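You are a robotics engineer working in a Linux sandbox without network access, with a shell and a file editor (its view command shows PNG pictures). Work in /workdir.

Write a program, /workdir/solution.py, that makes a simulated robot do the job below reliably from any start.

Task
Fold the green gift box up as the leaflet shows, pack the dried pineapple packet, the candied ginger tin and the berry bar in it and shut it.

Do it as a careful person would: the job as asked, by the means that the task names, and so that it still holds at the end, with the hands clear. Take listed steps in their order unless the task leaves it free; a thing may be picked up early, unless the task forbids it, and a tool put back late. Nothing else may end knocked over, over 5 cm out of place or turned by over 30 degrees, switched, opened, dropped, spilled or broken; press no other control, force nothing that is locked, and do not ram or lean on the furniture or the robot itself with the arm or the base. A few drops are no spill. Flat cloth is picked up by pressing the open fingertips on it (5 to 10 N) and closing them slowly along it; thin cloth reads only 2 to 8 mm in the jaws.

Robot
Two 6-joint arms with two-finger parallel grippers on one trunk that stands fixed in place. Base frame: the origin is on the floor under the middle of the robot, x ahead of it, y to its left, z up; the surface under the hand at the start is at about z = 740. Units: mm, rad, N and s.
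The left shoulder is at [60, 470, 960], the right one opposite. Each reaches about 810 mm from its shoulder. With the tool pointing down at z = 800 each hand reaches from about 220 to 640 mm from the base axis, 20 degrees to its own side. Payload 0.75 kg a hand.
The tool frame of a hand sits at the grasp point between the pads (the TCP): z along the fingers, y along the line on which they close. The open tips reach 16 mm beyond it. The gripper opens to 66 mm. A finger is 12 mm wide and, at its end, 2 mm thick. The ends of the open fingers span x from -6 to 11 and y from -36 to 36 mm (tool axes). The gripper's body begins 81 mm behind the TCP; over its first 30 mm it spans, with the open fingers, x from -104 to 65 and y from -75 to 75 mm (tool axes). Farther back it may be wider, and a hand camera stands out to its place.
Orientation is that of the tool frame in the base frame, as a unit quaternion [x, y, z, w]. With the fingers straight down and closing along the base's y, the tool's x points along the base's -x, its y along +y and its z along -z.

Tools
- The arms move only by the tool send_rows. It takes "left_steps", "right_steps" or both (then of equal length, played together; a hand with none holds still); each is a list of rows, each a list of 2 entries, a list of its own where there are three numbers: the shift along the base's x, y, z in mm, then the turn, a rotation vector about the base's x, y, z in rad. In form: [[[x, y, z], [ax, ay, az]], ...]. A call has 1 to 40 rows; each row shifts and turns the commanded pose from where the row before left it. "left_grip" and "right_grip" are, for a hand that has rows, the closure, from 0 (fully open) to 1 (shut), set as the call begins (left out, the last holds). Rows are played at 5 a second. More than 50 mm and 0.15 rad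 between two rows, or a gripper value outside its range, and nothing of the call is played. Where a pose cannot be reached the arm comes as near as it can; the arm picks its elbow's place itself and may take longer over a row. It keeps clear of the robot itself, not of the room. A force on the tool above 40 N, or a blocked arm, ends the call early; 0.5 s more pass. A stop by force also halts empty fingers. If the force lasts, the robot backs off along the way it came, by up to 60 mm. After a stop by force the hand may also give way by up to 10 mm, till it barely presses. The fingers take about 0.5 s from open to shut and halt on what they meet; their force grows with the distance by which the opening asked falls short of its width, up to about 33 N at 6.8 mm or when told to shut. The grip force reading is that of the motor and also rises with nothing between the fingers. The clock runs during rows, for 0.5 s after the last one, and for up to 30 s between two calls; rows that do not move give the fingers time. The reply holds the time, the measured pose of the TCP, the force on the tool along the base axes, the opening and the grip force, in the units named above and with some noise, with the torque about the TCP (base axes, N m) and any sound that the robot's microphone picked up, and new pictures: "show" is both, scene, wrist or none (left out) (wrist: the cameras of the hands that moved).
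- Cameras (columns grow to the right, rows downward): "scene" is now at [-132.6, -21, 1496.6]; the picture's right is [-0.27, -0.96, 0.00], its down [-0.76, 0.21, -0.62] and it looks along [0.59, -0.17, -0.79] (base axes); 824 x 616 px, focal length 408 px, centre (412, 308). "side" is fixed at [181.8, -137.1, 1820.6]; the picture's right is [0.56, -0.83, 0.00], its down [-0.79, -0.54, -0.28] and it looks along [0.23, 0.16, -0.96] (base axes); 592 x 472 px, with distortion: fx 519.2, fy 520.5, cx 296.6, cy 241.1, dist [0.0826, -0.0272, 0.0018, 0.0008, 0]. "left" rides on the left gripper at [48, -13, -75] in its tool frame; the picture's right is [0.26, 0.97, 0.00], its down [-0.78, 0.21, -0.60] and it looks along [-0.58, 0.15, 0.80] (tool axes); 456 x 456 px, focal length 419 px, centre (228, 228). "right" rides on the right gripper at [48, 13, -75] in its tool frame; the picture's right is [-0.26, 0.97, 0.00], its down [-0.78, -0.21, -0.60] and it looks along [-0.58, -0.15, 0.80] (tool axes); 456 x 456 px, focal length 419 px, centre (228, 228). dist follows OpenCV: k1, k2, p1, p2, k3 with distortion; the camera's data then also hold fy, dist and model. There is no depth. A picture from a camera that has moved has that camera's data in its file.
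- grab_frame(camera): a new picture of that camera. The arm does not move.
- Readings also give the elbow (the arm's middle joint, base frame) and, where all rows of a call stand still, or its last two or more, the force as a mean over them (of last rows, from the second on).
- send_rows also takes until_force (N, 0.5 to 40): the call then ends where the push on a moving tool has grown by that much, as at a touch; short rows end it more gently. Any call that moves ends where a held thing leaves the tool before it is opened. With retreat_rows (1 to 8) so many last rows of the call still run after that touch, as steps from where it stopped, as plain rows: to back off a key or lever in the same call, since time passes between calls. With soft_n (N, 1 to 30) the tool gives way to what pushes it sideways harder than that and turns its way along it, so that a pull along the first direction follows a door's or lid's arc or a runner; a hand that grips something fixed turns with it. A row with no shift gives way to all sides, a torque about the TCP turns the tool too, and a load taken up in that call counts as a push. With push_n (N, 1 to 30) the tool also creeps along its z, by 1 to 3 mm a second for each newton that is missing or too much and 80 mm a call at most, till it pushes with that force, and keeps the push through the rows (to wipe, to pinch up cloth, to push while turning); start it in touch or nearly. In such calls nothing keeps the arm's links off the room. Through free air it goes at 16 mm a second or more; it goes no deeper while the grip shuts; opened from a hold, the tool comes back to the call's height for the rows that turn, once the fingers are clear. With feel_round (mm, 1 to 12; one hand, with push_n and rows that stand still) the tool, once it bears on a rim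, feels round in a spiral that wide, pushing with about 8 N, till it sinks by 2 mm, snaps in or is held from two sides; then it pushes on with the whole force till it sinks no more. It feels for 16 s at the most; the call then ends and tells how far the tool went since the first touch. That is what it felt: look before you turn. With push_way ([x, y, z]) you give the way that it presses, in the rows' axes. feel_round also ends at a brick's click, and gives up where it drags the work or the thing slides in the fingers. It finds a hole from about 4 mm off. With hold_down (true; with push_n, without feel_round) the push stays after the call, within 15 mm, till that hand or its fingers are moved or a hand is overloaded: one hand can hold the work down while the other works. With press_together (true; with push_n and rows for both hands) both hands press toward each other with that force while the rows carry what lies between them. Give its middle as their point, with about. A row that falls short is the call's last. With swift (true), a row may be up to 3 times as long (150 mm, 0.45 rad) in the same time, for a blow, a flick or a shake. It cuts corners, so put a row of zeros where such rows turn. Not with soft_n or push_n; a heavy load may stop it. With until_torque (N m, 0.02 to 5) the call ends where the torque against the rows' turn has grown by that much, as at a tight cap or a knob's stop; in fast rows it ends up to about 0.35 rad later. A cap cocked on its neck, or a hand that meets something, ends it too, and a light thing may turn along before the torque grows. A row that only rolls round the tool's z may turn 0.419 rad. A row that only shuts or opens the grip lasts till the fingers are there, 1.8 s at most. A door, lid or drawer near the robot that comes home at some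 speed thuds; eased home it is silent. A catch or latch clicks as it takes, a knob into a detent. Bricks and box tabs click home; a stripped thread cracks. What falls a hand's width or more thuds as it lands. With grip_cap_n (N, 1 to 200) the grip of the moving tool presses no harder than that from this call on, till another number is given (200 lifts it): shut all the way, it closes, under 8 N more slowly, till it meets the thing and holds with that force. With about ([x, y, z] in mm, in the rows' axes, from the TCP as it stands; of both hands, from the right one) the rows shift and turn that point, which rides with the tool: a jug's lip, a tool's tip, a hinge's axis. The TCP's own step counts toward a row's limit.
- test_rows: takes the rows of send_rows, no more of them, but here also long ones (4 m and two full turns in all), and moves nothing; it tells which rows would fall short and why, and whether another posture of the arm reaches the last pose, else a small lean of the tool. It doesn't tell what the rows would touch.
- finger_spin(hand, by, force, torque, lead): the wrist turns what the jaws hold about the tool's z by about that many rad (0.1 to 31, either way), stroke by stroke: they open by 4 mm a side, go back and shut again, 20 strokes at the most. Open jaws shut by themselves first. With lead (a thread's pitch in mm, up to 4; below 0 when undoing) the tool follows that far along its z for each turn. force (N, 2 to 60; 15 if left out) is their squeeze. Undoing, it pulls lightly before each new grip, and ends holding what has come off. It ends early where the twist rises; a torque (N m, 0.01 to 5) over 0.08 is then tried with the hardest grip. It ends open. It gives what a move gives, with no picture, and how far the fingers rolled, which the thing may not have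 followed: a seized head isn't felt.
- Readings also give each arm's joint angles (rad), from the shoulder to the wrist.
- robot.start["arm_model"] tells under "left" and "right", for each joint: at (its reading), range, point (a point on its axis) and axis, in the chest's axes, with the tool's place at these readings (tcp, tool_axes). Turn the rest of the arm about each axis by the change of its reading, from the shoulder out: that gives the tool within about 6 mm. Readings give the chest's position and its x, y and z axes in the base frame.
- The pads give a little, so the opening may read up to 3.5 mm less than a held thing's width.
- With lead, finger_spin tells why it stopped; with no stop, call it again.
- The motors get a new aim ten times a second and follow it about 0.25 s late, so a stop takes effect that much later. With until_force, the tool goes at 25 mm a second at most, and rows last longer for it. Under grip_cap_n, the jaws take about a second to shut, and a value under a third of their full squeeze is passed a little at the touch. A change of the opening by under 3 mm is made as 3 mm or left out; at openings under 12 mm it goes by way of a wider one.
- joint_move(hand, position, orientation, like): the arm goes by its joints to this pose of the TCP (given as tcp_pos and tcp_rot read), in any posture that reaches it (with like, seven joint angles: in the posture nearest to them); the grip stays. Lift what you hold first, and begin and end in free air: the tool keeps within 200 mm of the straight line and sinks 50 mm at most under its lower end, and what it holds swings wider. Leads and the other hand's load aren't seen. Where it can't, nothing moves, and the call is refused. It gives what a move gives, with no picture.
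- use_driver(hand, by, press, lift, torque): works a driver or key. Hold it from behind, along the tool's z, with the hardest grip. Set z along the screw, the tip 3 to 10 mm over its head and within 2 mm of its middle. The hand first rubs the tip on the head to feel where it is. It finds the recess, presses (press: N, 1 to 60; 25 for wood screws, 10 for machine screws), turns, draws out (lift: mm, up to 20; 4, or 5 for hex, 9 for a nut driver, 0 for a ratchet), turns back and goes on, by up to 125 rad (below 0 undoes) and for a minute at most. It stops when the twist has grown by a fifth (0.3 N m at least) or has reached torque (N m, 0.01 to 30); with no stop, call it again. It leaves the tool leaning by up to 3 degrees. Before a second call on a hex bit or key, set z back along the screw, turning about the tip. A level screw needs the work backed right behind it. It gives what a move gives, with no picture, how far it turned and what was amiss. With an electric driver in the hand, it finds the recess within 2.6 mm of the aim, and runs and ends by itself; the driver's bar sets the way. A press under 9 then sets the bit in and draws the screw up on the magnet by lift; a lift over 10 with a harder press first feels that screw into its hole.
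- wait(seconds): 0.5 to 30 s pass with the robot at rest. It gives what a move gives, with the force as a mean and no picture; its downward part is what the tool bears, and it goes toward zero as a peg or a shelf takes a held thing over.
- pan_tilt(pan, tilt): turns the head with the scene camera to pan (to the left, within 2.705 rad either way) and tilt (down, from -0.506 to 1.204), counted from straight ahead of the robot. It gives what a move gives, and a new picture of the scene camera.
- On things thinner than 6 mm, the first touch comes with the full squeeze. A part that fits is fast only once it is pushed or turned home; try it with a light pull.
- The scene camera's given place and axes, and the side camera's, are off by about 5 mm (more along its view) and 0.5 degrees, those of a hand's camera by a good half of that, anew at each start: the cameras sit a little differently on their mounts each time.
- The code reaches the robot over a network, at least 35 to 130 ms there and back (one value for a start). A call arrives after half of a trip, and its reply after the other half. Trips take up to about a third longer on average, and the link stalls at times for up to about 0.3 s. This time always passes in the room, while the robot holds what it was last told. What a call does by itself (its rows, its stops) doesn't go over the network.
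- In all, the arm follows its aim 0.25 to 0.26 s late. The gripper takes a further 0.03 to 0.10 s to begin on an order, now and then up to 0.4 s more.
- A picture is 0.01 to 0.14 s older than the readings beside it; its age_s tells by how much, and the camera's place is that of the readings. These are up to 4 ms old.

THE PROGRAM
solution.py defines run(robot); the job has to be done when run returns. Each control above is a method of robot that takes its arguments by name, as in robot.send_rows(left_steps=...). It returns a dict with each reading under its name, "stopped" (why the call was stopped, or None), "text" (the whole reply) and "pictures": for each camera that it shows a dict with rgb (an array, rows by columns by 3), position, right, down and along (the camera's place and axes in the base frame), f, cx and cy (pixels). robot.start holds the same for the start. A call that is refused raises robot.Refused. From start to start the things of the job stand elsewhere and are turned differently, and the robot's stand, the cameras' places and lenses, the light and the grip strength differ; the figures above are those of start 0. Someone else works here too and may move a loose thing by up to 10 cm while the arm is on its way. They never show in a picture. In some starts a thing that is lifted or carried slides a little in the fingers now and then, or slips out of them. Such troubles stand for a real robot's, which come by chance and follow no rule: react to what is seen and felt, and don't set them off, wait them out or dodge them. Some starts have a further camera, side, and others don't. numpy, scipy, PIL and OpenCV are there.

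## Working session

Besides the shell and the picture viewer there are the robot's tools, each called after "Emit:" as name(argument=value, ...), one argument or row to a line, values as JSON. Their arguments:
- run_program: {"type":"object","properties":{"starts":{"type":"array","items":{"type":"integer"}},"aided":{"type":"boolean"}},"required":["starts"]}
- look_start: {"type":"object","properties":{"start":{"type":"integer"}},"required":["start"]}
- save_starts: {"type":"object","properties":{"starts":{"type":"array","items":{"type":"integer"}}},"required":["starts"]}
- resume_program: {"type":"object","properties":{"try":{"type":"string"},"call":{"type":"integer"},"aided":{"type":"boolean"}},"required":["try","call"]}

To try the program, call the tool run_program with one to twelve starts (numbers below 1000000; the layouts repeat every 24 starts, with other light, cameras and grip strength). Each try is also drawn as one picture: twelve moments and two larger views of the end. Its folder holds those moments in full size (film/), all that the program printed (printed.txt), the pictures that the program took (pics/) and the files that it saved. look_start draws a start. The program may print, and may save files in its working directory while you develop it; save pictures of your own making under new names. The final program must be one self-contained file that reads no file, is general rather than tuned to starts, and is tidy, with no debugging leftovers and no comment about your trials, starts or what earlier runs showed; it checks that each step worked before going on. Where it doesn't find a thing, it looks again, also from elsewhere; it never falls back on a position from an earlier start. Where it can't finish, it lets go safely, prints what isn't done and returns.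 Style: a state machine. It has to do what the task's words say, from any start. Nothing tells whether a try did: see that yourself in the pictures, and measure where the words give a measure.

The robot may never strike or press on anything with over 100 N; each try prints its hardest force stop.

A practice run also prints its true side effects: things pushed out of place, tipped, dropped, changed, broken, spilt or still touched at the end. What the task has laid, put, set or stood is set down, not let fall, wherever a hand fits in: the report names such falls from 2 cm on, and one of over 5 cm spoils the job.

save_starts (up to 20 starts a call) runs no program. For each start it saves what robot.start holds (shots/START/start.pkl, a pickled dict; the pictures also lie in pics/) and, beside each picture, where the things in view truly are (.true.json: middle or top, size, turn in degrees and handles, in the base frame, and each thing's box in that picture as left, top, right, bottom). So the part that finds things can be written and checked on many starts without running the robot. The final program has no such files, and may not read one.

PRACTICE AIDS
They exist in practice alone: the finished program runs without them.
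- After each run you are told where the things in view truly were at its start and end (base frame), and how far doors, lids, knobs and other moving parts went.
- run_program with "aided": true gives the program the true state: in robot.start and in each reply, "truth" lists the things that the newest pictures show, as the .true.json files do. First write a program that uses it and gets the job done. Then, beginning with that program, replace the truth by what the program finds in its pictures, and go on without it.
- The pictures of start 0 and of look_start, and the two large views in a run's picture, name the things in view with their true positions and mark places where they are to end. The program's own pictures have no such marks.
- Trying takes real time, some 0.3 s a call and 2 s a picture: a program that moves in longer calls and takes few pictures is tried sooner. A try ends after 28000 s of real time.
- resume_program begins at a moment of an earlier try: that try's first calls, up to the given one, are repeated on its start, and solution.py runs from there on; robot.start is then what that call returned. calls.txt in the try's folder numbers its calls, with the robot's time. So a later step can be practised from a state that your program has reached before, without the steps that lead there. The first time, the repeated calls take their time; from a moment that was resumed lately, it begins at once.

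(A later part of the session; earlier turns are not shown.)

Emit:
run_program(
  starts=[6000,6001,6002,6003,6004,6005,6006,6007,6008,6009,6010,6011],
)

```text
start 6000: the program ran to its end; ended at 1876 s after 744 calls; force stops 0; side effects: none; picture: runs/115_start6000/film.png
truly, at the start (base frame, mm): green gift box middle [401.0, -179.0, 741.0], turned 171.0 degrees; dried pineapple packet middle [274.0, 81.0, 753.0], turned 158.0 degrees; green gift box inside top [400.0, -183.0, 742.0], turned 171.0 degrees; candied ginger tin middle [413.0, 166.0, 753.0], turned -12.0 degrees; berry bar middle [552.0, 23.0, 750.0], turned 62.0 degrees; chard marker middle [365.0, 275.0, 775.0], turned -90.0 degrees; lamp post middle [531.0, 248.0, 835.0], turned -90.0 degrees; green gift box right outer wall middle [291.0, -161.0, 741.0], turned to -0.0 degrees (shut 90.0, open 0.0); green gift box right wall top middle [264.0, -156.0, 741.0], turned to -0.0 degrees (shut 90.0, open 0.0); filler cap middle [280.0, 240.0, 749.0], turned -90.0 degrees; kale marker middle [415.0, 275.0, 775.0], turned -90.0 degrees; green gift box right back ear middle [285.0, -235.0, 741.0], turned to 0.0 degrees (shut 90.0, open 0.0); green gift box right inner wall middle [238.0, -152.0, 741.0], turned to -0.0 degrees (shut 90.0, open 0.0); green gift box right front ear middle [309.0, -88.0, 741.0], turned to -0.0 degrees (shut 90.0, open 0.0); green gift box back wall middle [389.0, -254.0, 741.0], turned to -0.0 degrees (shut 90.0, open 0.0); basil marker middle [465.0, 275.0, 775.0], turned -90.0 degrees
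truly, at the end (base frame, mm): green gift box middle [364.0, 35.0, 741.0], turned -91.0 degrees; dried pineapple packet middle [364.0, 32.0, 755.0], turned 89.0 degrees; green gift box inside top [368.0, 35.0, 742.0], turned -91.0 degrees; candied ginger tin middle [366.0, -12.0, 755.0], turned 121.0 degrees; berry bar middle [366.0, 79.0, 752.0], turned -90.0 degrees; chard marker middle [365.0, 275.0, 775.0], turned -90.0 degrees; kale marker middle [415.0, 275.0, 775.0], turned -90.0 degrees; level float middle [275.0, 315.0, 781.0], turned -90.0 degrees; filler cap middle [280.0, 240.0, 749.0], turned -90.0 degrees; green gift box left wall top middle [365.0, 119.0, 791.0], turned to 92.8 degrees (shut 90.0, open 0.0); lamp post middle [531.0, 248.0, 835.0], turned -90.0 degrees; basil marker middle [465.0, 275.0, 775.0], turned -90.0 degrees; lamp post middle [531.0, 302.0, 835.0], turned -90.0 degrees; green gift box left front ear middle [336.0, 119.0, 765.0], turned to 89.4 degrees (shut 90.0, open 0.0); green gift box left outer wall middle [365.0, 121.0, 766.0], turned to 89.5 degrees (shut 90.0, open 0.0); green gift box left lid wing middle [364.0, 113.0, 771.0], turned to 88.8 degrees (shut 90.0, open 0.0)
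truly, parts that move: green gift box right outer wall turns from 90 (shut) to 0 (open) degrees: -0 at the start, -1 to 90.5 on the way, 89.5 at the end; green gift box right wall top turns from 90 (shut) to 0 (open) degrees: -0 at the start, -0.4 to 103.3 on the way, 96.3 at the end; green gift box right back ear turns from 90 (shut) to 0 (open) degrees: 0 at the start, -16.2 to 152.2 on the way, 89.5 at the end; green gift box right inner wall turns from 90 (shut) to 0 (open) degrees: -0 at the start, -0 to 95.8 on the way, 82.9 at the end; green gift box right front ear turns from 90 (shut) to 0 (open) degrees: -0 at the start, -14.5 to 151.9 on the way, 89.4 at the end; green gift box back wall turns from 90 (shut) to 0 (open) degrees: -0 at the start, -3.4 to 145.1 on the way, 91.4 at the end; green gift box right lid wing turns from 90 (shut) to 0 (open) degrees: 0 at the start, 0 to 147.8 on the way, 88.8 at the end; green gift box lid turns from 90 (shut) to 0 (open) degrees: -0 at the start, -82.6 to 90.9 on the way, 90.9 at the end
Trouble while trying to bring the flat box to the work place: the berry bar is not where it was
Done: the box is folded, packed and shut

start 6001: the program ran to its end; ended at 1850 s after 737 calls; force stops 0; side effects: none; picture: runs/115_start6001/film.png
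truly, at the start (base frame, mm): green gift box middle [383.0, -311.0, 741.0], turned -135.0 degrees; dried pineapple packet middle [336.0, 113.0, 753.0], turned 71.0 degrees; green gift box inside top [386.0, -314.0, 742.0], turned -135.0 degrees; candied ginger tin middle [601.0, 30.0, 753.0], turned -96.0 degrees; berry bar middle [275.0, -17.0, 750.0], turned 93.0 degrees; green gift box back wall middle [437.0, -365.0, 741.0], turned to -0.0 degrees (shut 90.0, open 0.0); green gift box right outer wall middle [305.0, -390.0, 741.0], turned to -0.0 degrees (shut 90.0, open 0.0); green gift box front wall middle [329.0, -258.0, 741.0], turned to 0.0 degrees (shut 90.0, open 0.0); green gift box right back ear middle [362.0, -438.0, 741.0], turned to 0.0 degrees (shut 90.0, open 0.0); green gift box right wall top middle [286.0, -409.0, 741.0], turned to -0.0 degrees (shut 90.0, open 0.0); green gift box lid middle [490.0, -417.0, 741.0], turned to -0.0 degrees (shut 90.0, open 0.0); green gift box right front ear middle [256.0, -334.0, 741.0], turned to -0.0 degrees (shut 90.0, open 0.0); green gift box left outer wall middle [461.0, -232.0, 741.0], turned to -0.0 degrees (shut 90.0, open 0.0); green gift box left back ear middle [510.0, -288.0, 741.0], turned to 0.0 degrees (shut 90.0, open 0.0); green gift box right inner wall middle [267.0, -428.0, 741.0], turned to -0.0 degrees (shut 90.0, open 0.0); green gift box right lid wing middle [424.0, -486.0, 741.0], turned to 0.0 degrees (shut 90.0, open 0.0)
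truly, at the end (base frame, mm): green gift box middle [363.0, 32.0, 741.0], turned -90.0 degrees; dried pineapple packet middle [365.0, 27.0, 755.0], turned 91.0 degrees; candied ginger tin middle [364.0, -16.0, 755.0], turned -112.0 degrees; berry bar middle [361.0, 74.0, 752.0], turned 91.0 degrees; chard marker middle [365.0, 225.0, 775.0], turned -90.0 degrees; level float middle [275.0, 265.0, 781.0], turned -90.0 degrees; kale marker middle [415.0, 225.0, 775.0], turned -90.0 degrees; green gift box left wall top middle [362.0, 115.0, 791.0], turned to 92.9 degrees (shut 90.0, open 0.0); filler cap middle [280.0, 190.0, 749.0], turned -90.0 degrees; lamp post middle [531.0, 252.0, 835.0], turned -90.0 degrees; basil marker middle [465.0, 225.0, 775.0], turned -90.0 degrees; lamp post middle [531.0, 198.0, 835.0], turned -90.0 degrees; green gift box left front ear middle [333.0, 115.0, 765.0], turned to 89.4 degrees (shut 90.0, open 0.0); green gift box left outer wall middle [362.0, 118.0, 766.0], turned to 89.5 degrees (shut 90.0, open 0.0); green gift box left lid wing middle [362.0, 109.0, 771.0], turned to 88.8 degrees (shut 90.0, open 0.0); green gift box left inner wall middle [362.0, 112.0, 766.0], turned to 86.3 degrees (shut 90.0, open 0.0)
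truly, parts that move: green gift box back wall turns from 90 (shut) to 0 (open) degrees: -0 at the start, -3.3 to 139.6 on the way, 90.9 at the end; green gift box right outer wall turns from 90 (shut) to 0 (open) degrees: -0 at the start, -2.1 to 90.5 on the way, 89.5 at the end; green gift box front wall turns from 90 (shut) to 0 (open) degrees: 0 at the start, 0 to 148.6 on the way, 89.3 at the end; green gift box right back ear turns from 90 (shut) to 0 (open) degrees: 0 at the start, -4.1 to 151.3 on the way, 89.5 at the end; green gift box right wall top turns from 90 (shut) to 0 (open) degrees: -0 at the start, -0.4 to 103.1 on the way, 96.5 at the end; green gift box lid turns from 90 (shut) to 0 (open) degrees: -0 at the start, -80.8 to 91.5 on the way, 91.5 at the end; green gift box right front ear turns from 90 (shut) to 0 (open) degrees: -0 at the start, -16.6 to 152.6 on the way, 89.4 at the end; green gift box left outer wall turns from 90 (shut) to 0 (open) degrees: -0 at the start, -1.7 to 90.1 on the way, 89.5 at the end
Trouble while trying to bring the flat box to the work place: the left hand finds no free way to [604. 256. 791.]
Done: the box is folded, packed and shut

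start 6002: the program ran to its end; ended at 1672 s after 694 calls; force stops 0; side effects: none; picture: runs/115_start6002/film.png
truly, at the start (base frame, mm): green gift box middle [346.0, -117.0, 741.0], turned -50.0 degrees; dried pineapple packet middle [583.0, 198.0, 753.0], turned 57.0 degrees; green gift box inside top [349.0, -115.0, 742.0], turned -50.0 degrees; candied ginger tin middle [258.0, 305.0, 753.0], turned -146.0 degrees; berry bar middle [475.0, 267.0, 750.0], turned -52.0 degrees; green gift box back wall middle [404.0, -68.0, 741.0], turned to -0.0 degrees (shut 90.0, open 0.0); green gift box front wall middle [288.0, -166.0, 741.0], turned to 0.0 degrees (shut 90.0, open 0.0); green gift box left outer wall middle [274.0, -32.0, 741.0], turned to -0.0 degrees (shut 90.0, open 0.0); green gift box left back ear middle [335.0, 11.0, 741.0], turned to 0.0 degrees (shut 90.0, open 0.0); green gift box left front ear middle [221.0, -84.0, 741.0], turned to -0.0 degrees (shut 90.0, open 0.0); green gift box left wall top middle [257.0, -11.0, 741.0], turned to -0.0 degrees (shut 90.0, open 0.0); green gift box right outer wall middle [417.0, -202.0, 741.0], turned to -0.0 degrees (shut 90.0, open 0.0); green gift box right back ear middle [470.0, -150.0, 741.0], turned to 0.0 degrees (shut 90.0, open 0.0); green gift box right front ear middle [356.0, -246.0, 741.0], turned to -0.0 degrees (shut 90.0, open 0.0); green gift box lid middle [461.0, -20.0, 741.0], turned to -0.0 degrees (shut 90.0, open 0.0); green gift box left inner wall middle [239.0, 9.0, 741.0], turned to -0.0 degrees (shut 90.0, open 0.0)
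truly, at the end (base frame, mm): green gift box middle [367.0, 35.0, 741.0], turned -89.0 degrees; dried pineapple packet middle [370.0, 28.0, 755.0], turned 93.0 degrees; green gift box inside top [371.0, 35.0, 742.0], turned -89.0 degrees; candied ginger tin middle [369.0, -14.0, 755.0], turned 127.0 degrees; berry bar middle [366.0, 75.0, 752.0], turned 90.0 degrees; green gift box left wall top middle [365.0, 119.0, 791.0], turned to 95.5 degrees (shut 90.0, open 0.0); filler cap middle [280.0, 390.0, 749.0], turned -90.0 degrees; green gift box left front ear middle [335.0, 118.0, 765.0], turned to 89.4 degrees (shut 90.0, open 0.0); chard marker middle [365.0, 425.0, 775.0], turned -90.0 degrees; green gift box left outer wall middle [365.0, 121.0, 766.0], turned to 89.5 degrees (shut 90.0, open 0.0); green gift box left lid wing middle [364.0, 113.0, 771.0], turned to 88.8 degrees (shut 90.0, open 0.0); green gift box left inner wall middle [365.0, 116.0, 766.0], turned to 83.6 degrees (shut 90.0, open 0.0); vent cap middle [420.0, -375.0, 750.0], turned -90.0 degrees; green gift box left back ear middle [393.0, 119.0, 764.0], turned to 89.4 degrees (shut 90.0, open 0.0); kale marker middle [415.0, 425.0, 775.0], turned -90.0 degrees; lamp post middle [531.0, 398.0, 835.0], turned -90.0 degrees
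truly, parts that move: green gift box back wall turns from 90 (shut) to 0 (open) degrees: -0 at the start, -3.2 to 145.7 on the way, 90.9 at the end; green gift box front wall turns from 90 (shut) to 0 (open) degrees: 0 at the start, 0 to 151.7 on the way, 89.3 at the end; green gift box left outer wall turns from 90 (shut) to 0 (open) degrees: -0 at the start, -0.3 to 90.1 on the way, 89.5 at the end; green gift box left back ear turns from 90 (shut) to 0 (open) degrees: 0 at the start, -18.6 to 152.6 on the way, 89.4 at the end; green gift box left front ear turns from 90 (shut) to 0 (open) degrees: -0 at the start, -24.5 to 150.6 on the way, 89.4 at the end; green gift box left wall top turns from 90 (shut) to 0 (open) degrees: -0 at the start, -0.7 to 102.2 on the way, 95.5 at the end; green gift box right outer wall turns from 90 (shut) to 0 (open) degrees: -0 at the start, -3.1 to 90.5 on the way, 89.5 at the end; green gift box right back ear turns from 90 (shut) to 0 (open) degrees: 0 at the start, -18.6 to 152.5 on the way, 89.4 at the end
Trouble while trying to pack the goods: a move fell short: stopped in row 5 (left hand): the held thing left the tool; the commanded pose is now the measured one
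Done: the box is folded, packed and shut

start 6003: the program ran to its end; ended at 1687 s after 693 calls; force stops 0; side effects: none; picture: runs/115_start6003/film.png
truly, at the start (base frame, mm): green gift box middle [401.0, -45.0, 741.0], turned -129.0 degrees; dried pineapple packet middle [550.0, 142.0, 753.0], turned -151.0 degrees; green gift box inside top [404.0, -48.0, 742.0], turned -129.0 degrees; candied ginger tin middle [443.0, 284.0, 753.0], turned 6.0 degrees; berry bar middle [624.0, 274.0, 750.0], turned -106.0 degrees; filler cap middle [330.0, 340.0, 749.0], turned -90.0 degrees; chard marker middle [415.0, 375.0, 775.0], turned -90.0 degrees; green gift box front wall middle [343.0, 3.0, 741.0], turned to 0.0 degrees (shut 90.0, open 0.0); green gift box right front ear middle [277.0, -79.0, 741.0], turned to -0.0 degrees (shut 90.0, open 0.0); green gift box right outer wall middle [330.0, -131.0, 741.0], turned to -0.0 degrees (shut 90.0, open 0.0); kale marker middle [465.0, 375.0, 775.0], turned -90.0 degrees; green gift box left front ear middle [411.0, 83.0, 741.0], turned to -0.0 degrees (shut 90.0, open 0.0); green gift box right wall top middle [313.0, -152.0, 741.0], turned to -0.0 degrees (shut 90.0, open 0.0); green gift box back wall middle [460.0, -93.0, 741.0], turned to -0.0 degrees (shut 90.0, open 0.0); green gift box right back ear middle [391.0, -174.0, 741.0], turned to 0.0 degrees (shut 90.0, open 0.0); lamp post middle [581.0, 348.0, 835.0], turned -90.0 degrees
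truly, at the end (base frame, mm): green gift box middle [363.0, 33.0, 741.0], turned -91.0 degrees; dried pineapple packet middle [365.0, 28.0, 755.0], turned 90.0 degrees; green gift box inside top [367.0, 33.0, 742.0], turned -91.0 degrees; candied ginger tin middle [360.0, -14.0, 755.0], turned -100.0 degrees; berry bar middle [364.0, 70.0, 752.0], turned 91.0 degrees; green gift box left wall top middle [364.0, 117.0, 791.0], turned to 91.6 degrees (shut 90.0, open 0.0); filler cap middle [330.0, 340.0, 749.0], turned -90.0 degrees; green gift box left front ear middle [335.0, 117.0, 765.0], turned to 89.4 degrees (shut 90.0, open 0.0); chard marker middle [415.0, 375.0, 775.0], turned -90.0 degrees; green gift box left outer wall middle [364.0, 119.0, 766.0], turned to 89.5 degrees (shut 90.0, open 0.0); green gift box left lid wing middle [363.0, 111.0, 771.0], turned to 88.8 degrees (shut 90.0, open 0.0); green gift box left inner wall middle [364.0, 114.0, 767.0], turned to 87.6 degrees (shut 90.0, open 0.0); green gift box left back ear middle [393.0, 116.0, 764.0], turned to 89.4 degrees (shut 90.0, open 0.0); level float middle [325.0, 415.0, 781.0], turned -90.0 degrees; kale marker middle [465.0, 375.0, 775.0], turned -90.0 degrees; green gift box lid middle [363.0, 33.0, 789.0], turned to 91.3 degrees (shut 90.0, open 0.0)
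truly, parts that move: green gift box front wall turns from 90 (shut) to 0 (open) degrees: 0 at the start, 0 to 151.4 on the way, 89.4 at the end; green gift box right front ear turns from 90 (shut) to 0 (open) degrees: -0 at the start, -24.4 to 151.3 on the way, 89.4 at the end; green gift box right outer wall turns from 90 (shut) to 0 (open) degrees: -0 at the start, -1.8 to 90.6 on the way, 89.5 at the end; green gift box left front ear turns from 90 (shut) to 0 (open) degrees: -0 at the start, -24.4 to 151.7 on the way, 89.4 at the end; green gift box right wall top turns from 90 (shut) to 0 (open) degrees: -0 at the start, -0.6 to 103.3 on the way, 95.8 at the end; green gift box back wall turns from 90 (shut) to 0 (open) degrees: -0 at the start, -3.3 to 145.5 on the way, 91 at the end; green gift box right back ear turns from 90 (shut) to 0 (open) degrees: 0 at the start, -17.9 to 152 on the way, 89.5 at the end; green gift box right inner wall turns from 90 (shut) to 0 (open) degrees: -0 at the start, -0 to 95.2 on the way, 83.3 at the end
Done: the box is folded, packed and shut

start 6004: the program ran to its end; ended at 1807 s after 734 calls; force stops 0; side effects: none; picture: runs/115_start6004/film.png
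truly, at the start (base frame, mm): green gift box middle [433.0, -91.0, 741.0], turned 109.0 degrees; dried pineapple packet middle [260.0, 214.0, 753.0], turned -127.0 degrees; green gift box inside top [429.0, -93.0, 742.0], turned 109.0 degrees; candied ginger tin middle [285.0, 102.0, 753.0], turned -44.0 degrees; berry bar middle [529.0, 95.0, 750.0], turned 135.0 degrees; green gift box back wall middle [361.0, -116.0, 741.0], turned to -0.0 degrees (shut 90.0, open 0.0); green gift box lid middle [290.0, -140.0, 741.0], turned to -0.0 degrees (shut 90.0, open 0.0); green gift box right back ear middle [328.0, -16.0, 741.0], turned to 0.0 degrees (shut 90.0, open 0.0); chard marker middle [365.0, 325.0, 775.0], turned -90.0 degrees; green gift box right lid wing middle [257.0, -50.0, 741.0], turned to 0.0 degrees (shut 90.0, open 0.0); filler cap middle [280.0, 290.0, 749.0], turned -90.0 degrees; green gift box right inner wall middle [380.0, 65.0, 741.0], turned to -0.0 degrees (shut 90.0, open 0.0); green gift box right outer wall middle [397.0, 14.0, 741.0], turned to -0.0 degrees (shut 90.0, open 0.0); kale marker middle [415.0, 325.0, 775.0], turned -90.0 degrees; green gift box right wall top middle [388.0, 39.0, 741.0], turned to -0.0 degrees (shut 90.0, open 0.0); lamp post middle [531.0, 298.0, 835.0], turned -90.0 degrees
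truly, at the end (base frame, mm): green gift box middle [368.0, 37.0, 741.0], turned -92.0 degrees; dried pineapple packet middle [368.0, 32.0, 755.0], turned -91.0 degrees; green gift box inside top [372.0, 37.0, 742.0], turned -92.0 degrees; candied ginger tin middle [367.0, -12.0, 755.0], turned -136.0 degrees; berry bar middle [367.0, 76.0, 752.0], turned 88.0 degrees; chard marker middle [365.0, 325.0, 775.0], turned -90.0 degrees; filler cap middle [280.0, 290.0, 749.0], turned -90.0 degrees; kale marker middle [415.0, 325.0, 775.0], turned -90.0 degrees; level float middle [275.0, 365.0, 781.0], turned -90.0 degrees; green gift box left wall top middle [372.0, 121.0, 791.0], turned to 93.9 degrees (shut 90.0, open 0.0); lamp post middle [531.0, 298.0, 835.0], turned -90.0 degrees; basil marker middle [465.0, 325.0, 775.0], turned -90.0 degrees; green gift box left front ear middle [342.0, 122.0, 765.0], turned to 89.4 degrees (shut 90.0, open 0.0); green gift box left outer wall middle [372.0, 123.0, 766.0], turned to 89.5 degrees (shut 90.0, open 0.0); green gift box left lid wing middle [371.0, 115.0, 771.0], turned to 88.8 degrees (shut 90.0, open 0.0); lamp post middle [531.0, 352.0, 835.0], turned -90.0 degrees
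truly, parts that move: green gift box back wall turns from 90 (shut) to 0 (open) degrees: -0 at the start, -3.3 to 142 on the way, 90.9 at the end; green gift box lid turns from 90 (shut) to 0 (open) degrees: -0 at the start, -81.7 to 91.5 on the way, 91.5 at the end; green gift box right back ear turns from 90 (shut) to 0 (open) degrees: 0 at the start, -9 to 154.3 on the way, 89.5 at the end; green gift box right lid wing turns from 90 (shut) to 0 (open) degrees: 0 at the start, 0 to 147.9 on the way, 88.8 at the end; green gift box right inner wall turns from 90 (shut) to 0 (open) degrees: -0 at the start, -0 to 95.2 on the way, 83 at the end; green gift box right outer wall turns from 90 (shut) to 0 (open) degrees: -0 at the start, -1.9 to 90.5 on the way, 89.5 at the end; green gift box right wall top turns from 90 (shut) to 0 (open) degrees: -0 at the start, -0.8 to 102.2 on the way, 96.2 at the end; green gift box left lid wing turns from 90 (shut) to 0 (open) degrees: 0 at the start, -1.5 to 146.3 on the way, 88.8 at the end
Trouble while trying to pack the goods: a move fell short: stopped in row 5 (left hand): the held thing left the tool; the commanded pose is now the measured one
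Done: the box is folded, packed and shut

start 6005: the program ran to its end; ended at 1662 s after 688 calls; force stops 0; side effects: none; picture: runs/115_start6005/film.png
truly, at the start (base frame, mm): green gift box middle [361.0, -3.0, 741.0], turned -119.0 degrees; dried pineapple packet middle [524.0, 235.0, 753.0], turned -118.0 degrees; green gift box inside top [364.0, -5.0, 742.0], turned -119.0 degrees; candied ginger tin middle [405.0, 254.0, 753.0], turned -177.0 degrees; berry bar middle [605.0, 304.0, 750.0], turned 3.0 degrees; lamp post middle [531.0, 402.0, 835.0], turned -90.0 degrees; lamp post middle [531.0, 348.0, 835.0], turned -90.0 degrees; green gift box front wall middle [294.0, 33.0, 741.0], turned to 0.0 degrees (shut 90.0, open 0.0); green gift box back wall middle [427.0, -40.0, 741.0], turned to -0.0 degrees (shut 90.0, open 0.0); green gift box right outer wall middle [307.0, -100.0, 741.0], turned to -0.0 degrees (shut 90.0, open 0.0); green gift box right front ear middle [245.0, -60.0, 741.0], turned to -0.0 degrees (shut 90.0, open 0.0); green gift box right back ear middle [375.0, -131.0, 741.0], turned to 0.0 degrees (shut 90.0, open 0.0); green gift box right wall top middle [294.0, -124.0, 741.0], turned to -0.0 degrees (shut 90.0, open 0.0); kale marker middle [415.0, 375.0, 775.0], turned -90.0 degrees; basil marker middle [465.0, 375.0, 775.0], turned -90.0 degrees; chard marker middle [365.0, 375.0, 775.0], turned -90.0 degrees
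truly, at the end (base frame, mm): green gift box middle [358.0, 35.0, 741.0], turned -89.0 degrees; dried pineapple packet middle [358.0, 29.0, 755.0], turned -88.0 degrees; green gift box inside top [362.0, 35.0, 742.0], turned -89.0 degrees; candied ginger tin middle [361.0, -13.0, 755.0], turned 94.0 degrees; berry bar middle [358.0, 73.0, 752.0], turned -89.0 degrees; chard marker middle [365.0, 375.0, 775.0], turned -90.0 degrees; green gift box left wall top middle [355.0, 118.0, 791.0], turned to 91.2 degrees (shut 90.0, open 0.0); filler cap middle [280.0, 340.0, 749.0], turned -90.0 degrees; kale marker middle [415.0, 375.0, 775.0], turned -90.0 degrees; green gift box left outer wall middle [355.0, 121.0, 766.0], turned to 89.5 degrees (shut 90.0, open 0.0); green gift box left front ear middle [326.0, 117.0, 765.0], turned to 89.4 degrees (shut 90.0, open 0.0); green gift box left lid wing middle [355.0, 112.0, 771.0], turned to 88.8 degrees (shut 90.0, open 0.0); green gift box left inner wall middle [355.0, 116.0, 767.0], turned to 87.9 degrees (shut 90.0, open 0.0); lamp post middle [531.0, 348.0, 835.0], turned -90.0 degrees; green gift box left back ear middle [384.0, 119.0, 764.0], turned to 89.4 degrees (shut 90.0, open 0.0); level float middle [275.0, 415.0, 781.0], turned -90.0 degrees
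truly, parts that move: green gift box front wall turns from 90 (shut) to 0 (open) degrees: 0 at the start, 0 to 151.1 on the way, 89.4 at the end; green gift box back wall turns from 90 (shut) to 0 (open) degrees: -0 at the start, -3.4 to 145.6 on the way, 90.9 at the end; green gift box right outer wall turns from 90 (shut) to 0 (open) degrees: -0 at the start, -1.6 to 90.5 on the way, 89.5 at the end; green gift box right front ear turns from 90 (shut) to 0 (open) degrees: -0 at the start, -23.5 to 151.9 on the way, 89.4 at the end; green gift box right back ear turns from 90 (shut) to 0 (open) degrees: 0 at the start, -18.3 to 152.1 on the way, 89.4 at the end; green gift box right wall top turns from 90 (shut) to 0 (open) degrees: -0 at the start, -0.6 to 100.7 on the way, 96.1 at the end; green gift box left outer wall turns from 90 (shut) to 0 (open) degrees: -0 at the start, -3.7 to 90.2 on the way, 89.5 at the end; green gift box left front ear turns from 90 (shut) to 0 (open) degrees: -0 at the start, -23.5 to 151.2 on the way, 89.4 at the end
Done: the box is folded, packed and shut

start 6006: the program ran to its end; ended at 2025 s after 802 calls; force stops 0; side effects: none; picture: runs/115_start6006/film.png
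truly, at the start (base frame, mm): green gift box middle [455.0, -132.0, 741.0], turned 133.0 degrees; dried pineapple packet middle [357.0, 119.0, 753.0], turned -177.0 degrees; green gift box inside top [452.0, -135.0, 742.0], turned 133.0 degrees; candied ginger tin middle [534.0, 16.0, 753.0], turned -109.0 degrees; berry bar middle [268.0, 44.0, 750.0], turned -133.0 degrees; green gift box lid middle [345.0, -236.0, 741.0], turned to -0.0 degrees (shut 90.0, open 0.0); green gift box back wall middle [399.0, -185.0, 741.0], turned to -0.0 degrees (shut 90.0, open 0.0); green gift box right lid wing middle [278.0, -168.0, 741.0], turned to 0.0 degrees (shut 90.0, open 0.0); green gift box tuck flap middle [293.0, -285.0, 741.0], turned to -0.0 degrees (shut 90.0, open 0.0); green gift box left lid wing middle [409.0, -307.0, 741.0], turned to 0.0 degrees (shut 90.0, open 0.0); green gift box right back ear middle [328.0, -107.0, 741.0], turned to 0.0 degrees (shut 90.0, open 0.0); green gift box left back ear middle [473.0, -260.0, 741.0], turned to 0.0 degrees (shut 90.0, open 0.0); green gift box right outer wall middle [378.0, -52.0, 741.0], turned to -0.0 degrees (shut 90.0, open 0.0); green gift box left outer wall middle [531.0, -213.0, 741.0], turned to -0.0 degrees (shut 90.0, open 0.0); green gift box right wall top middle [360.0, -32.0, 741.0], turned to -0.0 degrees (shut 90.0, open 0.0); green gift box right inner wall middle [341.0, -13.0, 741.0], turned to -0.0 degrees (shut 90.0, open 0.0)
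truly, at the end (base frame, mm): green gift box middle [364.0, 42.0, 741.0], turned -91.0 degrees; dried pineapple packet middle [366.0, 34.0, 755.0], turned 88.0 degrees; candied ginger tin middle [365.0, -10.0, 755.0], turned 71.0 degrees; berry bar middle [365.0, 79.0, 752.0], turned 90.0 degrees; chard marker middle [365.0, 275.0, 775.0], turned -90.0 degrees; kale marker middle [415.0, 275.0, 775.0], turned -90.0 degrees; level float middle [275.0, 315.0, 781.0], turned -90.0 degrees; filler cap middle [280.0, 240.0, 749.0], turned -90.0 degrees; green gift box left wall top middle [366.0, 125.0, 791.0], turned to 91.6 degrees (shut 90.0, open 0.0); lamp post middle [531.0, 248.0, 835.0], turned -90.0 degrees; lamp post middle [531.0, 302.0, 835.0], turned -90.0 degrees; basil marker middle [465.0, 275.0, 775.0], turned -90.0 degrees; green gift box left front ear middle [336.0, 126.0, 765.0], turned to 89.4 degrees (shut 90.0, open 0.0); green gift box left outer wall middle [366.0, 128.0, 766.0], turned to 89.5 degrees (shut 90.0, open 0.0); green gift box left lid wing middle [365.0, 119.0, 771.0], turned to 88.8 degrees (shut 90.0, open 0.0); green gift box left inner wall middle [366.0, 122.0, 767.0], turned to 87.6 degrees (shut 90.0, open 0.0)
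truly, parts that move: green gift box lid turns from 90 (shut) to 0 (open) degrees: -0 at the start, -84.3 to 91.5 on the way, 91.5 at the end; green gift box back wall turns from 90 (shut) to 0 (open) degrees: -0 at the start, -3.3 to 139.7 on the way, 90.9 at the end; green gift box right lid wing turns from 90 (shut) to 0 (open) degrees: 0 at the start, 0 to 147.9 on the way, 88.8 at the end; green gift box tuck flap turns from 90 (shut) to 0 (open) degrees: -0 at the start, -20.5 to 126.4 on the way, 88 at the end; green gift box left lid wing turns from 90 (shut) to 0 (open) degrees: 0 at the start, 0 to 145.7 on the way, 88.8 at the end; green gift box right back ear turns from 90 (shut) to 0 (open) degrees: 0 at the start, -4.4 to 153.8 on the way, 89.4 at the end; green gift box left back ear turns from 90 (shut) to 0 (open) degrees: 0 at the start, -4.4 to 152.6 on the way, 89.4 at the end; green gift box right outer wall turns from 90 (shut) to 0 (open) degrees: -0 at the start, -1.1 to 90.6 on the way, 89.5 at the end
Trouble while trying to bring the flat box to the work place: the berry bar is not where it was
Trouble while trying to bring the flat box to the work place: the left hand finds no free way to [604. 312. 791.]
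Done: the box is folded, packed and shut

start 6007: the program ran to its end; ended at 1615 s after 666 calls; force stops 0; side effects: none; picture: runs/115_start6007/film.png
truly, at the start (base frame, mm): green gift box middle [427.0, -108.0, 741.0], turned -114.0 degrees; dried pineapple packet middle [397.0, 219.0, 753.0], turned -162.0 degrees; green gift box inside top [430.0, -109.0, 742.0], turned -114.0 degrees; candied ginger tin middle [598.0, 115.0, 753.0], turned -96.0 degrees; berry bar middle [522.0, 173.0, 750.0], turned -147.0 degrees; green gift box front wall middle [358.0, -77.0, 741.0], turned to 0.0 degrees (shut 90.0, open 0.0); green gift box left front ear middle [401.0, 19.0, 741.0], turned to -0.0 degrees (shut 90.0, open 0.0); filler cap middle [280.0, 290.0, 749.0], turned -90.0 degrees; chard marker middle [365.0, 325.0, 775.0], turned -90.0 degrees; green gift box right front ear middle [316.0, -174.0, 741.0], turned to -0.0 degrees (shut 90.0, open 0.0); kale marker middle [415.0, 325.0, 775.0], turned -90.0 degrees; lamp post middle [531.0, 298.0, 835.0], turned -90.0 degrees; green gift box right outer wall middle [382.0, -209.0, 741.0], turned to -0.0 degrees (shut 90.0, open 0.0); green gift box left inner wall middle [494.0, 43.0, 741.0], turned to -0.0 degrees (shut 90.0, open 0.0); green gift box left wall top middle [483.0, 19.0, 741.0], turned to -0.0 degrees (shut 90.0, open 0.0); green gift box right wall top middle [371.0, -234.0, 741.0], turned to -0.0 degrees (shut 90.0, open 0.0)
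truly, at the end (base frame, mm): green gift box middle [362.0, 28.0, 741.0], turned -91.0 degrees; dried pineapple packet middle [363.0, 20.0, 755.0], turned 89.0 degrees; green gift box inside top [366.0, 28.0, 742.0], turned -91.0 degrees; candied ginger tin middle [362.0, -23.0, 755.0], turned -125.0 degrees; berry bar middle [363.0, 69.0, 752.0], turned 89.0 degrees; chard marker middle [365.0, 325.0, 775.0], turned -90.0 degrees; kale marker middle [415.0, 325.0, 775.0], turned -90.0 degrees; filler cap middle [280.0, 290.0, 749.0], turned -90.0 degrees; green gift box left wall top middle [363.0, 112.0, 791.0], turned to 93.6 degrees (shut 90.0, open 0.0); lamp post middle [531.0, 298.0, 835.0], turned -90.0 degrees; level float middle [275.0, 365.0, 781.0], turned -90.0 degrees; basil marker middle [465.0, 325.0, 775.0], turned -90.0 degrees; lamp post middle [531.0, 352.0, 835.0], turned -90.0 degrees; green gift box left outer wall middle [363.0, 114.0, 766.0], turned to 89.5 degrees (shut 90.0, open 0.0); green gift box left front ear middle [334.0, 112.0, 765.0], turned to 89.4 degrees (shut 90.0, open 0.0); green gift box left lid wing middle [362.0, 106.0, 771.0], turned to 88.8 degrees (shut 90.0, open 0.0)
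truly, parts that move: green gift box front wall turns from 90 (shut) to 0 (open) degrees: 0 at the start, 0 to 150.7 on the way, 89.3 at the end; green gift box left front ear turns from 90 (shut) to 0 (open) degrees: -0 at the start, -22.3 to 151.7 on the way, 89.4 at the end; green gift box right front ear turns from 90 (shut) to 0 (open) degrees: -0 at the start, -22.3 to 151.9 on the way, 89.4 at the end; green gift box right outer wall turns from 90 (shut) to 0 (open) degrees: -0 at the start, -1.6 to 90.5 on the way, 89.5 at the end; green gift box left inner wall turns from 90 (shut) to 0 (open) degrees: -0 at the start, -0 to 94.9 on the way, 85.5 at the end; green gift box left wall top turns from 90 (shut) to 0 (open) degrees: -0 at the start, -0.6 to 103.4 on the way, 93.6 at the end; green gift box right wall top turns from 90 (shut) to 0 (open) degrees: -0 at the start, -0.6 to 103.1 on the way, 96 at the end; green gift box right inner wall turns from 90 (shut) to 0 (open) degrees: -0 at the start, -0 to 94 on the way, 83.1 at the end
Done: the box is folded, packed and shut

start 6008: the program ran to its end; ended at 1679 s after 698 calls; force stops 0; side effects: none; picture: runs/115_start6008/film.png
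truly, at the start (base frame, mm): green gift box middle [437.0, -212.0, 741.0], turned -166.0 degrees; dried pineapple packet middle [553.0, 91.0, 753.0], turned -95.0 degrees; green gift box inside top [438.0, -216.0, 742.0], turned -166.0 degrees; candied ginger tin middle [474.0, 217.0, 753.0], turned 128.0 degrees; berry bar middle [280.0, 49.0, 750.0], turned -97.0 degrees; green gift box right outer wall middle [330.0, -240.0, 741.0], turned to -0.0 degrees (shut 90.0, open 0.0); green gift box back wall middle [456.0, -286.0, 741.0], turned to 0.0 degrees (shut 90.0, open 0.0); green gift box right back ear middle [354.0, -311.0, 741.0], turned to 0.0 degrees (shut 90.0, open 0.0); green gift box front wall middle [418.0, -139.0, 741.0], turned to -0.0 degrees (shut 90.0, open 0.0); green gift box right wall top middle [303.0, -247.0, 741.0], turned to 0.0 degrees (shut 90.0, open 0.0); green gift box right front ear middle [317.0, -167.0, 741.0], turned to -0.0 degrees (shut 90.0, open 0.0); green gift box right inner wall middle [277.0, -254.0, 741.0], turned to 0.0 degrees (shut 90.0, open 0.0); green gift box lid middle [475.0, -359.0, 741.0], turned to -0.0 degrees (shut 90.0, open 0.0); green gift box left outer wall middle [545.0, -185.0, 741.0], turned to 0.0 degrees (shut 90.0, open 0.0); green gift box right lid wing middle [382.0, -384.0, 741.0], turned to 0.0 degrees (shut 90.0, open 0.0); green gift box left back ear middle [558.0, -258.0, 741.0], turned to 0.0 degrees (shut 90.0, open 0.0)
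truly, at the end (base frame, mm): green gift box middle [366.0, 31.0, 741.0], turned -90.0 degrees; dried pineapple packet middle [365.0, 27.0, 755.0], turned -88.0 degrees; green gift box inside top [370.0, 31.0, 742.0], turned -90.0 degrees; candied ginger tin middle [366.0, -14.0, 755.0], turned 38.0 degrees; berry bar middle [367.0, 72.0, 752.0], turned -89.0 degrees; chard marker middle [365.0, 325.0, 775.0], turned -90.0 degrees; filler cap middle [280.0, 290.0, 749.0], turned -90.0 degrees; kale marker middle [415.0, 325.0, 775.0], turned -90.0 degrees; level float middle [275.0, 365.0, 781.0], turned -90.0 degrees; green gift box left wall top middle [366.0, 115.0, 791.0], turned to 95.4 degrees (shut 90.0, open 0.0); lamp post middle [531.0, 298.0, 835.0], turned -90.0 degrees; basil marker middle [465.0, 325.0, 775.0], turned -90.0 degrees; lamp post middle [531.0, 352.0, 835.0], turned -90.0 degrees; green gift box left front ear middle [337.0, 115.0, 765.0], turned to 89.4 degrees (shut 90.0, open 0.0); green gift box left outer wall middle [366.0, 118.0, 766.0], turned to 89.5 degrees (shut 90.0, open 0.0); green gift box left lid wing middle [365.0, 109.0, 771.0], turned to 88.8 degrees (shut 90.0, open 0.0)
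truly, parts that move: green gift box right outer wall turns from 90 (shut) to 0 (open) degrees: -0 at the start, -1.8 to 90.5 on the way, 89.5 at the end; green gift box back wall turns from 90 (shut) to 0 (open) degrees: 0 at the start, -3.3 to 142.8 on the way, 91.4 at the end; green gift box right back ear turns from 90 (shut) to 0 (open) degrees: 0 at the start, -10.5 to 152.2 on the way, 89.5 at the end; green gift box front wall turns from 90 (shut) to 0 (open) degrees: -0 at the start, -0 to 150.6 on the way, 89.1 at the end; green gift box right wall top turns from 90 (shut) to 0 (open) degrees: 0 at the start, -0.6 to 103.3 on the way, 95.5 at the end; green gift box right front ear turns from 90 (shut) to 0 (open) degrees: -0 at the start, -22.1 to 151.6 on the way, 89.4 at the end; green gift box right inner wall turns from 90 (shut) to 0 (open) degrees: 0 at the start, -0.1 to 108 on the way, 84.2 at the end; green gift box lid turns from 90 (shut) to 0 (open) degrees: -0 at the start, -83.5 to 90.9 on the way, 90.9 at the end
Done: the box is folded, packed and shut

start 6009: the program ran to its end; ended at 1683 s after 681 calls; force stops 0; side effects: none; picture: runs/115_start6009/film.png
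truly, at the start (base frame, mm): green gift box middle [409.0, -41.0, 741.0], turned 170.0 degrees; dried pineapple packet middle [307.0, 228.0, 753.0], turned -5.0 degrees; green gift box inside top [408.0, -45.0, 742.0], turned 170.0 degrees; candied ginger tin middle [433.0, 269.0, 753.0], turned -8.0 degrees; berry bar middle [522.0, 284.0, 750.0], turned -50.0 degrees; green gift box right outer wall middle [299.0, -23.0, 741.0], turned to -0.0 degrees (shut 90.0, open 0.0); green gift box right back ear middle [293.0, -97.0, 741.0], turned to 0.0 degrees (shut 90.0, open 0.0); green gift box right wall top middle [272.0, -18.0, 741.0], turned to -0.0 degrees (shut 90.0, open 0.0); green gift box back wall middle [396.0, -116.0, 741.0], turned to -0.0 degrees (shut 90.0, open 0.0); lamp post middle [581.0, 398.0, 835.0], turned -90.0 degrees; green gift box right front ear middle [317.0, 50.0, 741.0], turned to -0.0 degrees (shut 90.0, open 0.0); green gift box right inner wall middle [246.0, -14.0, 741.0], turned to -0.0 degrees (shut 90.0, open 0.0); green gift box front wall middle [421.0, 33.0, 741.0], turned to 0.0 degrees (shut 90.0, open 0.0); lamp post middle [581.0, 452.0, 835.0], turned -90.0 degrees; chard marker middle [415.0, 425.0, 775.0], turned -90.0 degrees; kale marker middle [465.0, 425.0, 775.0], turned -90.0 degrees
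truly, at the end (base frame, mm): green gift box middle [362.0, 31.0, 741.0], turned -88.0 degrees; dried pineapple packet middle [365.0, 28.0, 755.0], turned 91.0 degrees; candied ginger tin middle [364.0, -13.0, 755.0], turned -96.0 degrees; berry bar middle [360.0, 73.0, 752.0], turned 91.0 degrees; green gift box left wall top middle [359.0, 114.0, 791.0], turned to 93.6 degrees (shut 90.0, open 0.0); filler cap middle [330.0, 390.0, 749.0], turned -90.0 degrees; green gift box left front ear middle [330.0, 113.0, 765.0], turned to 89.4 degrees (shut 90.0, open 0.0); green gift box left outer wall middle [359.0, 117.0, 766.0], turned to 89.5 degrees (shut 90.0, open 0.0); green gift box left lid wing middle [359.0, 108.0, 771.0], turned to 88.8 degrees (shut 90.0, open 0.0); green gift box left inner wall middle [359.0, 111.0, 766.0], turned to 85.5 degrees (shut 90.0, open 0.0); green gift box left back ear middle [388.0, 115.0, 764.0], turned to 89.4 degrees (shut 90.0, open 0.0); chard marker middle [415.0, 425.0, 775.0], turned -90.0 degrees; vent cap middle [470.0, -375.0, 750.0], turned -90.0 degrees; level float middle [325.0, 465.0, 781.0], turned -90.0 degrees; kale marker middle [465.0, 425.0, 775.0], turned -90.0 degrees; green gift box lid middle [362.0, 31.0, 789.0], turned to 91.2 degrees (shut 90.0, open 0.0)
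truly, parts that move: green gift box right outer wall turns from 90 (shut) to 0 (open) degrees: -0 at the start, -1.7 to 90.5 on the way, 89.5 at the end; green gift box right back ear turns from 90 (shut) to 0 (open) degrees: 0 at the start, -13.5 to 150.6 on the way, 89.5 at the end; green gift box right wall top turns from 90 (shut) to 0 (open) degrees: -0 at the start, -0.5 to 101.7 on the way, 96.2 at the end; green gift box back wall turns from 90 (shut) to 0 (open) degrees: -0 at the start, -3.2 to 144.3 on the way, 91.2 at the end; green gift box right front ear turns from 90 (shut) to 0 (open) degrees: -0 at the start, -16.4 to 153 on the way, 89.4 at the end; green gift box right inner wall turns from 90 (shut) to 0 (open) degrees: -0 at the start, -0 to 95.5 on the way, 83 at the end; green gift box front wall turns from 90 (shut) to 0 (open) degrees: 0 at the start, 0 to 148.6 on the way, 89.3 at the end; green gift box right lid wing turns from 90 (shut) to 0 (open) degrees: 0 at the start, 0 to 148.7 on the way, 88.8 at the end
Done: the box is folded, packed and shut

start 6010: the program ran to its end; ended at 1723 s after 706 calls; force stops 0; side effects: none; picture: runs/115_start6010/film.png
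truly, at the start (base frame, mm): green gift box middle [291.0, -164.0, 741.0], turned -102.0 degrees; dried pineapple packet middle [307.0, 99.0, 753.0], turned 114.0 degrees; green gift box inside top [295.0, -165.0, 742.0], turned -102.0 degrees; candied ginger tin middle [546.0, 60.0, 753.0], turned 134.0 degrees; berry bar middle [436.0, 127.0, 750.0], turned -90.0 degrees; green gift box back wall middle [365.0, -180.0, 741.0], turned to -0.0 degrees (shut 90.0, open 0.0); chard marker middle [365.0, 275.0, 775.0], turned -90.0 degrees; green gift box left inner wall middle [325.0, -3.0, 741.0], turned to -0.0 degrees (shut 90.0, open 0.0); filler cap middle [280.0, 240.0, 749.0], turned -90.0 degrees; green gift box lid middle [439.0, -195.0, 741.0], turned to -0.0 degrees (shut 90.0, open 0.0); kale marker middle [415.0, 275.0, 775.0], turned -90.0 degrees; lamp post middle [531.0, 248.0, 835.0], turned -90.0 degrees; green gift box right back ear middle [342.0, -282.0, 741.0], turned to 0.0 degrees (shut 90.0, open 0.0); green gift box left wall top middle [320.0, -29.0, 741.0], turned to -0.0 degrees (shut 90.0, open 0.0); green gift box right lid wing middle [421.0, -289.0, 741.0], turned to 0.0 degrees (shut 90.0, open 0.0); green gift box right outer wall middle [268.0, -273.0, 741.0], turned to -0.0 degrees (shut 90.0, open 0.0)
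truly, at the end (base frame, mm): green gift box middle [364.0, 36.0, 741.0], turned -87.0 degrees; dried pineapple packet middle [366.0, 28.0, 755.0], turned 95.0 degrees; green gift box inside top [368.0, 36.0, 742.0], turned -87.0 degrees; candied ginger tin middle [367.0, -13.0, 755.0], turned 31.0 degrees; berry bar middle [363.0, 78.0, 752.0], turned 92.0 degrees; chard marker middle [365.0, 275.0, 775.0], turned -90.0 degrees; kale marker middle [415.0, 275.0, 775.0], turned -90.0 degrees; level float middle [275.0, 315.0, 781.0], turned -90.0 degrees; filler cap middle [280.0, 240.0, 749.0], turned -90.0 degrees; green gift box left wall top middle [360.0, 120.0, 791.0], turned to 90.6 degrees (shut 90.0, open 0.0); basil marker middle [465.0, 275.0, 775.0], turned -90.0 degrees; lamp post middle [531.0, 248.0, 835.0], turned -90.0 degrees; lamp post middle [531.0, 302.0, 835.0], turned -90.0 degrees; green gift box left front ear middle [331.0, 118.0, 765.0], turned to 89.4 degrees (shut 90.0, open 0.0); green gift box left outer wall middle [360.0, 122.0, 766.0], turned to 89.5 degrees (shut 90.0, open 0.0); green gift box left lid wing middle [360.0, 114.0, 771.0], turned to 88.8 degrees (shut 90.0, open 0.0)
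truly, parts that move: green gift box back wall turns from 90 (shut) to 0 (open) degrees: -0 at the start, -3.3 to 147.7 on the way, 91.1 at the end; green gift box left inner wall turns from 90 (shut) to 0 (open) degrees: -0 at the start, -0 to 109.9 on the way, 88.5 at the end; green gift box lid turns from 90 (shut) to 0 (open) degrees: -0 at the start, -88.2 to 91.3 on the way, 91.2 at the end; green gift box right back ear turns from 90 (shut) to 0 (open) degrees: 0 at the start, -24.6 to 151.1 on the way, 89.4 at the end; green gift box left wall top turns from 90 (shut) to 0 (open) degrees: -0 at the start, -0.8 to 100.7 on the way, 90.6 at the end; green gift box right lid wing turns from 90 (shut) to 0 (open) degrees: 0 at the start, 0 to 148.8 on the way, 88.8 at the end; green gift box right outer wall turns from 90 (shut) to 0 (open) degrees: -0 at the start, -1.3 to 90.5 on the way, 89.5 at the end; green gift box right wall top turns from 90 (shut) to 0 (open) degrees: -0 at the start, -0.6 to 100.7 on the way, 95.2 at the end
Done: the box is folded, packed and shut

start 6011: the program ran to its end; ended at 1696 s after 706 calls; force stops 0; side effects: none; picture: runs/115_start6011/film.png
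truly, at the start (base frame, mm): green gift box middle [385.0, -115.0, 741.0], turned -119.0 degrees; dried pineapple packet middle [349.0, 198.0, 753.0], turned -146.0 degrees; green gift box inside top [389.0, -117.0, 742.0], turned -119.0 degrees; candied ginger tin middle [528.0, 168.0, 753.0], turned 15.0 degrees; berry bar middle [344.0, 99.0, 750.0], turned -102.0 degrees; green gift box right outer wall middle [332.0, -212.0, 741.0], turned to -0.0 degrees (shut 90.0, open 0.0); green gift box back wall middle [452.0, -152.0, 741.0], turned to -0.0 degrees (shut 90.0, open 0.0); green gift box right back ear middle [400.0, -243.0, 741.0], turned to 0.0 degrees (shut 90.0, open 0.0); green gift box right wall top middle [319.0, -236.0, 741.0], turned to -0.0 degrees (shut 90.0, open 0.0); green gift box front wall middle [319.0, -78.0, 741.0], turned to 0.0 degrees (shut 90.0, open 0.0); green gift box right front ear middle [269.0, -171.0, 741.0], turned to -0.0 degrees (shut 90.0, open 0.0); green gift box right inner wall middle [306.0, -259.0, 741.0], turned to -0.0 degrees (shut 90.0, open 0.0); green gift box right lid wing middle [473.0, -272.0, 741.0], turned to 0.0 degrees (shut 90.0, open 0.0); green gift box lid middle [517.0, -188.0, 741.0], turned to -0.0 degrees (shut 90.0, open 0.0); green gift box left outer wall middle [439.0, -18.0, 741.0], turned to -0.0 degrees (shut 90.0, open 0.0); green gift box left back ear middle [501.0, -58.0, 741.0], turned to 0.0 degrees (shut 90.0, open 0.0)
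truly, at the end (base frame, mm): green gift box middle [358.0, 28.0, 741.0], turned -90.0 degrees; dried pineapple packet middle [357.0, 23.0, 755.0], turned 89.0 degrees; green gift box inside top [362.0, 28.0, 742.0], turned -90.0 degrees; candied ginger tin middle [358.0, -18.0, 755.0], turned -75.0 degrees; berry bar middle [359.0, 69.0, 752.0], turned -90.0 degrees; chard marker middle [415.0, 325.0, 775.0], turned -90.0 degrees; filler cap middle [330.0, 290.0, 749.0], turned -90.0 degrees; level float middle [325.0, 365.0, 781.0], turned -90.0 degrees; green gift box left wall top middle [358.0, 112.0, 791.0], turned to 90.8 degrees (shut 90.0, open 0.0); kale marker middle [465.0, 325.0, 775.0], turned -90.0 degrees; green gift box left outer wall middle [358.0, 114.0, 766.0], turned to 89.5 degrees (shut 90.0, open 0.0); green gift box left lid wing middle [358.0, 106.0, 771.0], turned to 88.8 degrees (shut 90.0, open 0.0); green gift box left front ear middle [329.0, 112.0, 765.0], turned to 89.4 degrees (shut 90.0, open 0.0); green gift box left inner wall middle [358.0, 109.0, 767.0], turned to 88.4 degrees (shut 90.0, open 0.0); green gift box left back ear middle [387.0, 111.0, 764.0], turned to 89.4 degrees (shut 90.0, open 0.0); basil marker middle [515.0, 325.0, 775.0], turned -90.0 degrees
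truly, parts that move: green gift box right outer wall turns from 90 (shut) to 0 (open) degrees: -0 at the start, -0.9 to 90.5 on the way, 89.5 at the end; green gift box back wall turns from 90 (shut) to 0 (open) degrees: -0 at the start, -3.4 to 144.6 on the way, 90.9 at the end; green gift box right back ear turns from 90 (shut) to 0 (open) degrees: 0 at the start, -14.3 to 150.9 on the way, 89.5 at the end; green gift box right wall top turns from 90 (shut) to 0 (open) degrees: -0 at the start, -0.7 to 103.4 on the way, 96 at the end; green gift box front wall turns from 90 (shut) to 0 (open) degrees: 0 at the start, 0 to 151.3 on the way, 89.3 at the end; green gift box right front ear turns from 90 (shut) to 0 (open) degrees: -0 at the start, -24.1 to 151.9 on the way, 89.4 at the end; green gift box right inner wall turns from 90 (shut) to 0 (open) degrees: -0 at the start, -0 to 106.3 on the way, 84.1 at the end; green gift box right lid wing turns from 90 (shut) to 0 (open) degrees: 0 at the start, 0 to 147.6 on the way, 87.8 at the end
Done: the box is folded, packed and shut
```

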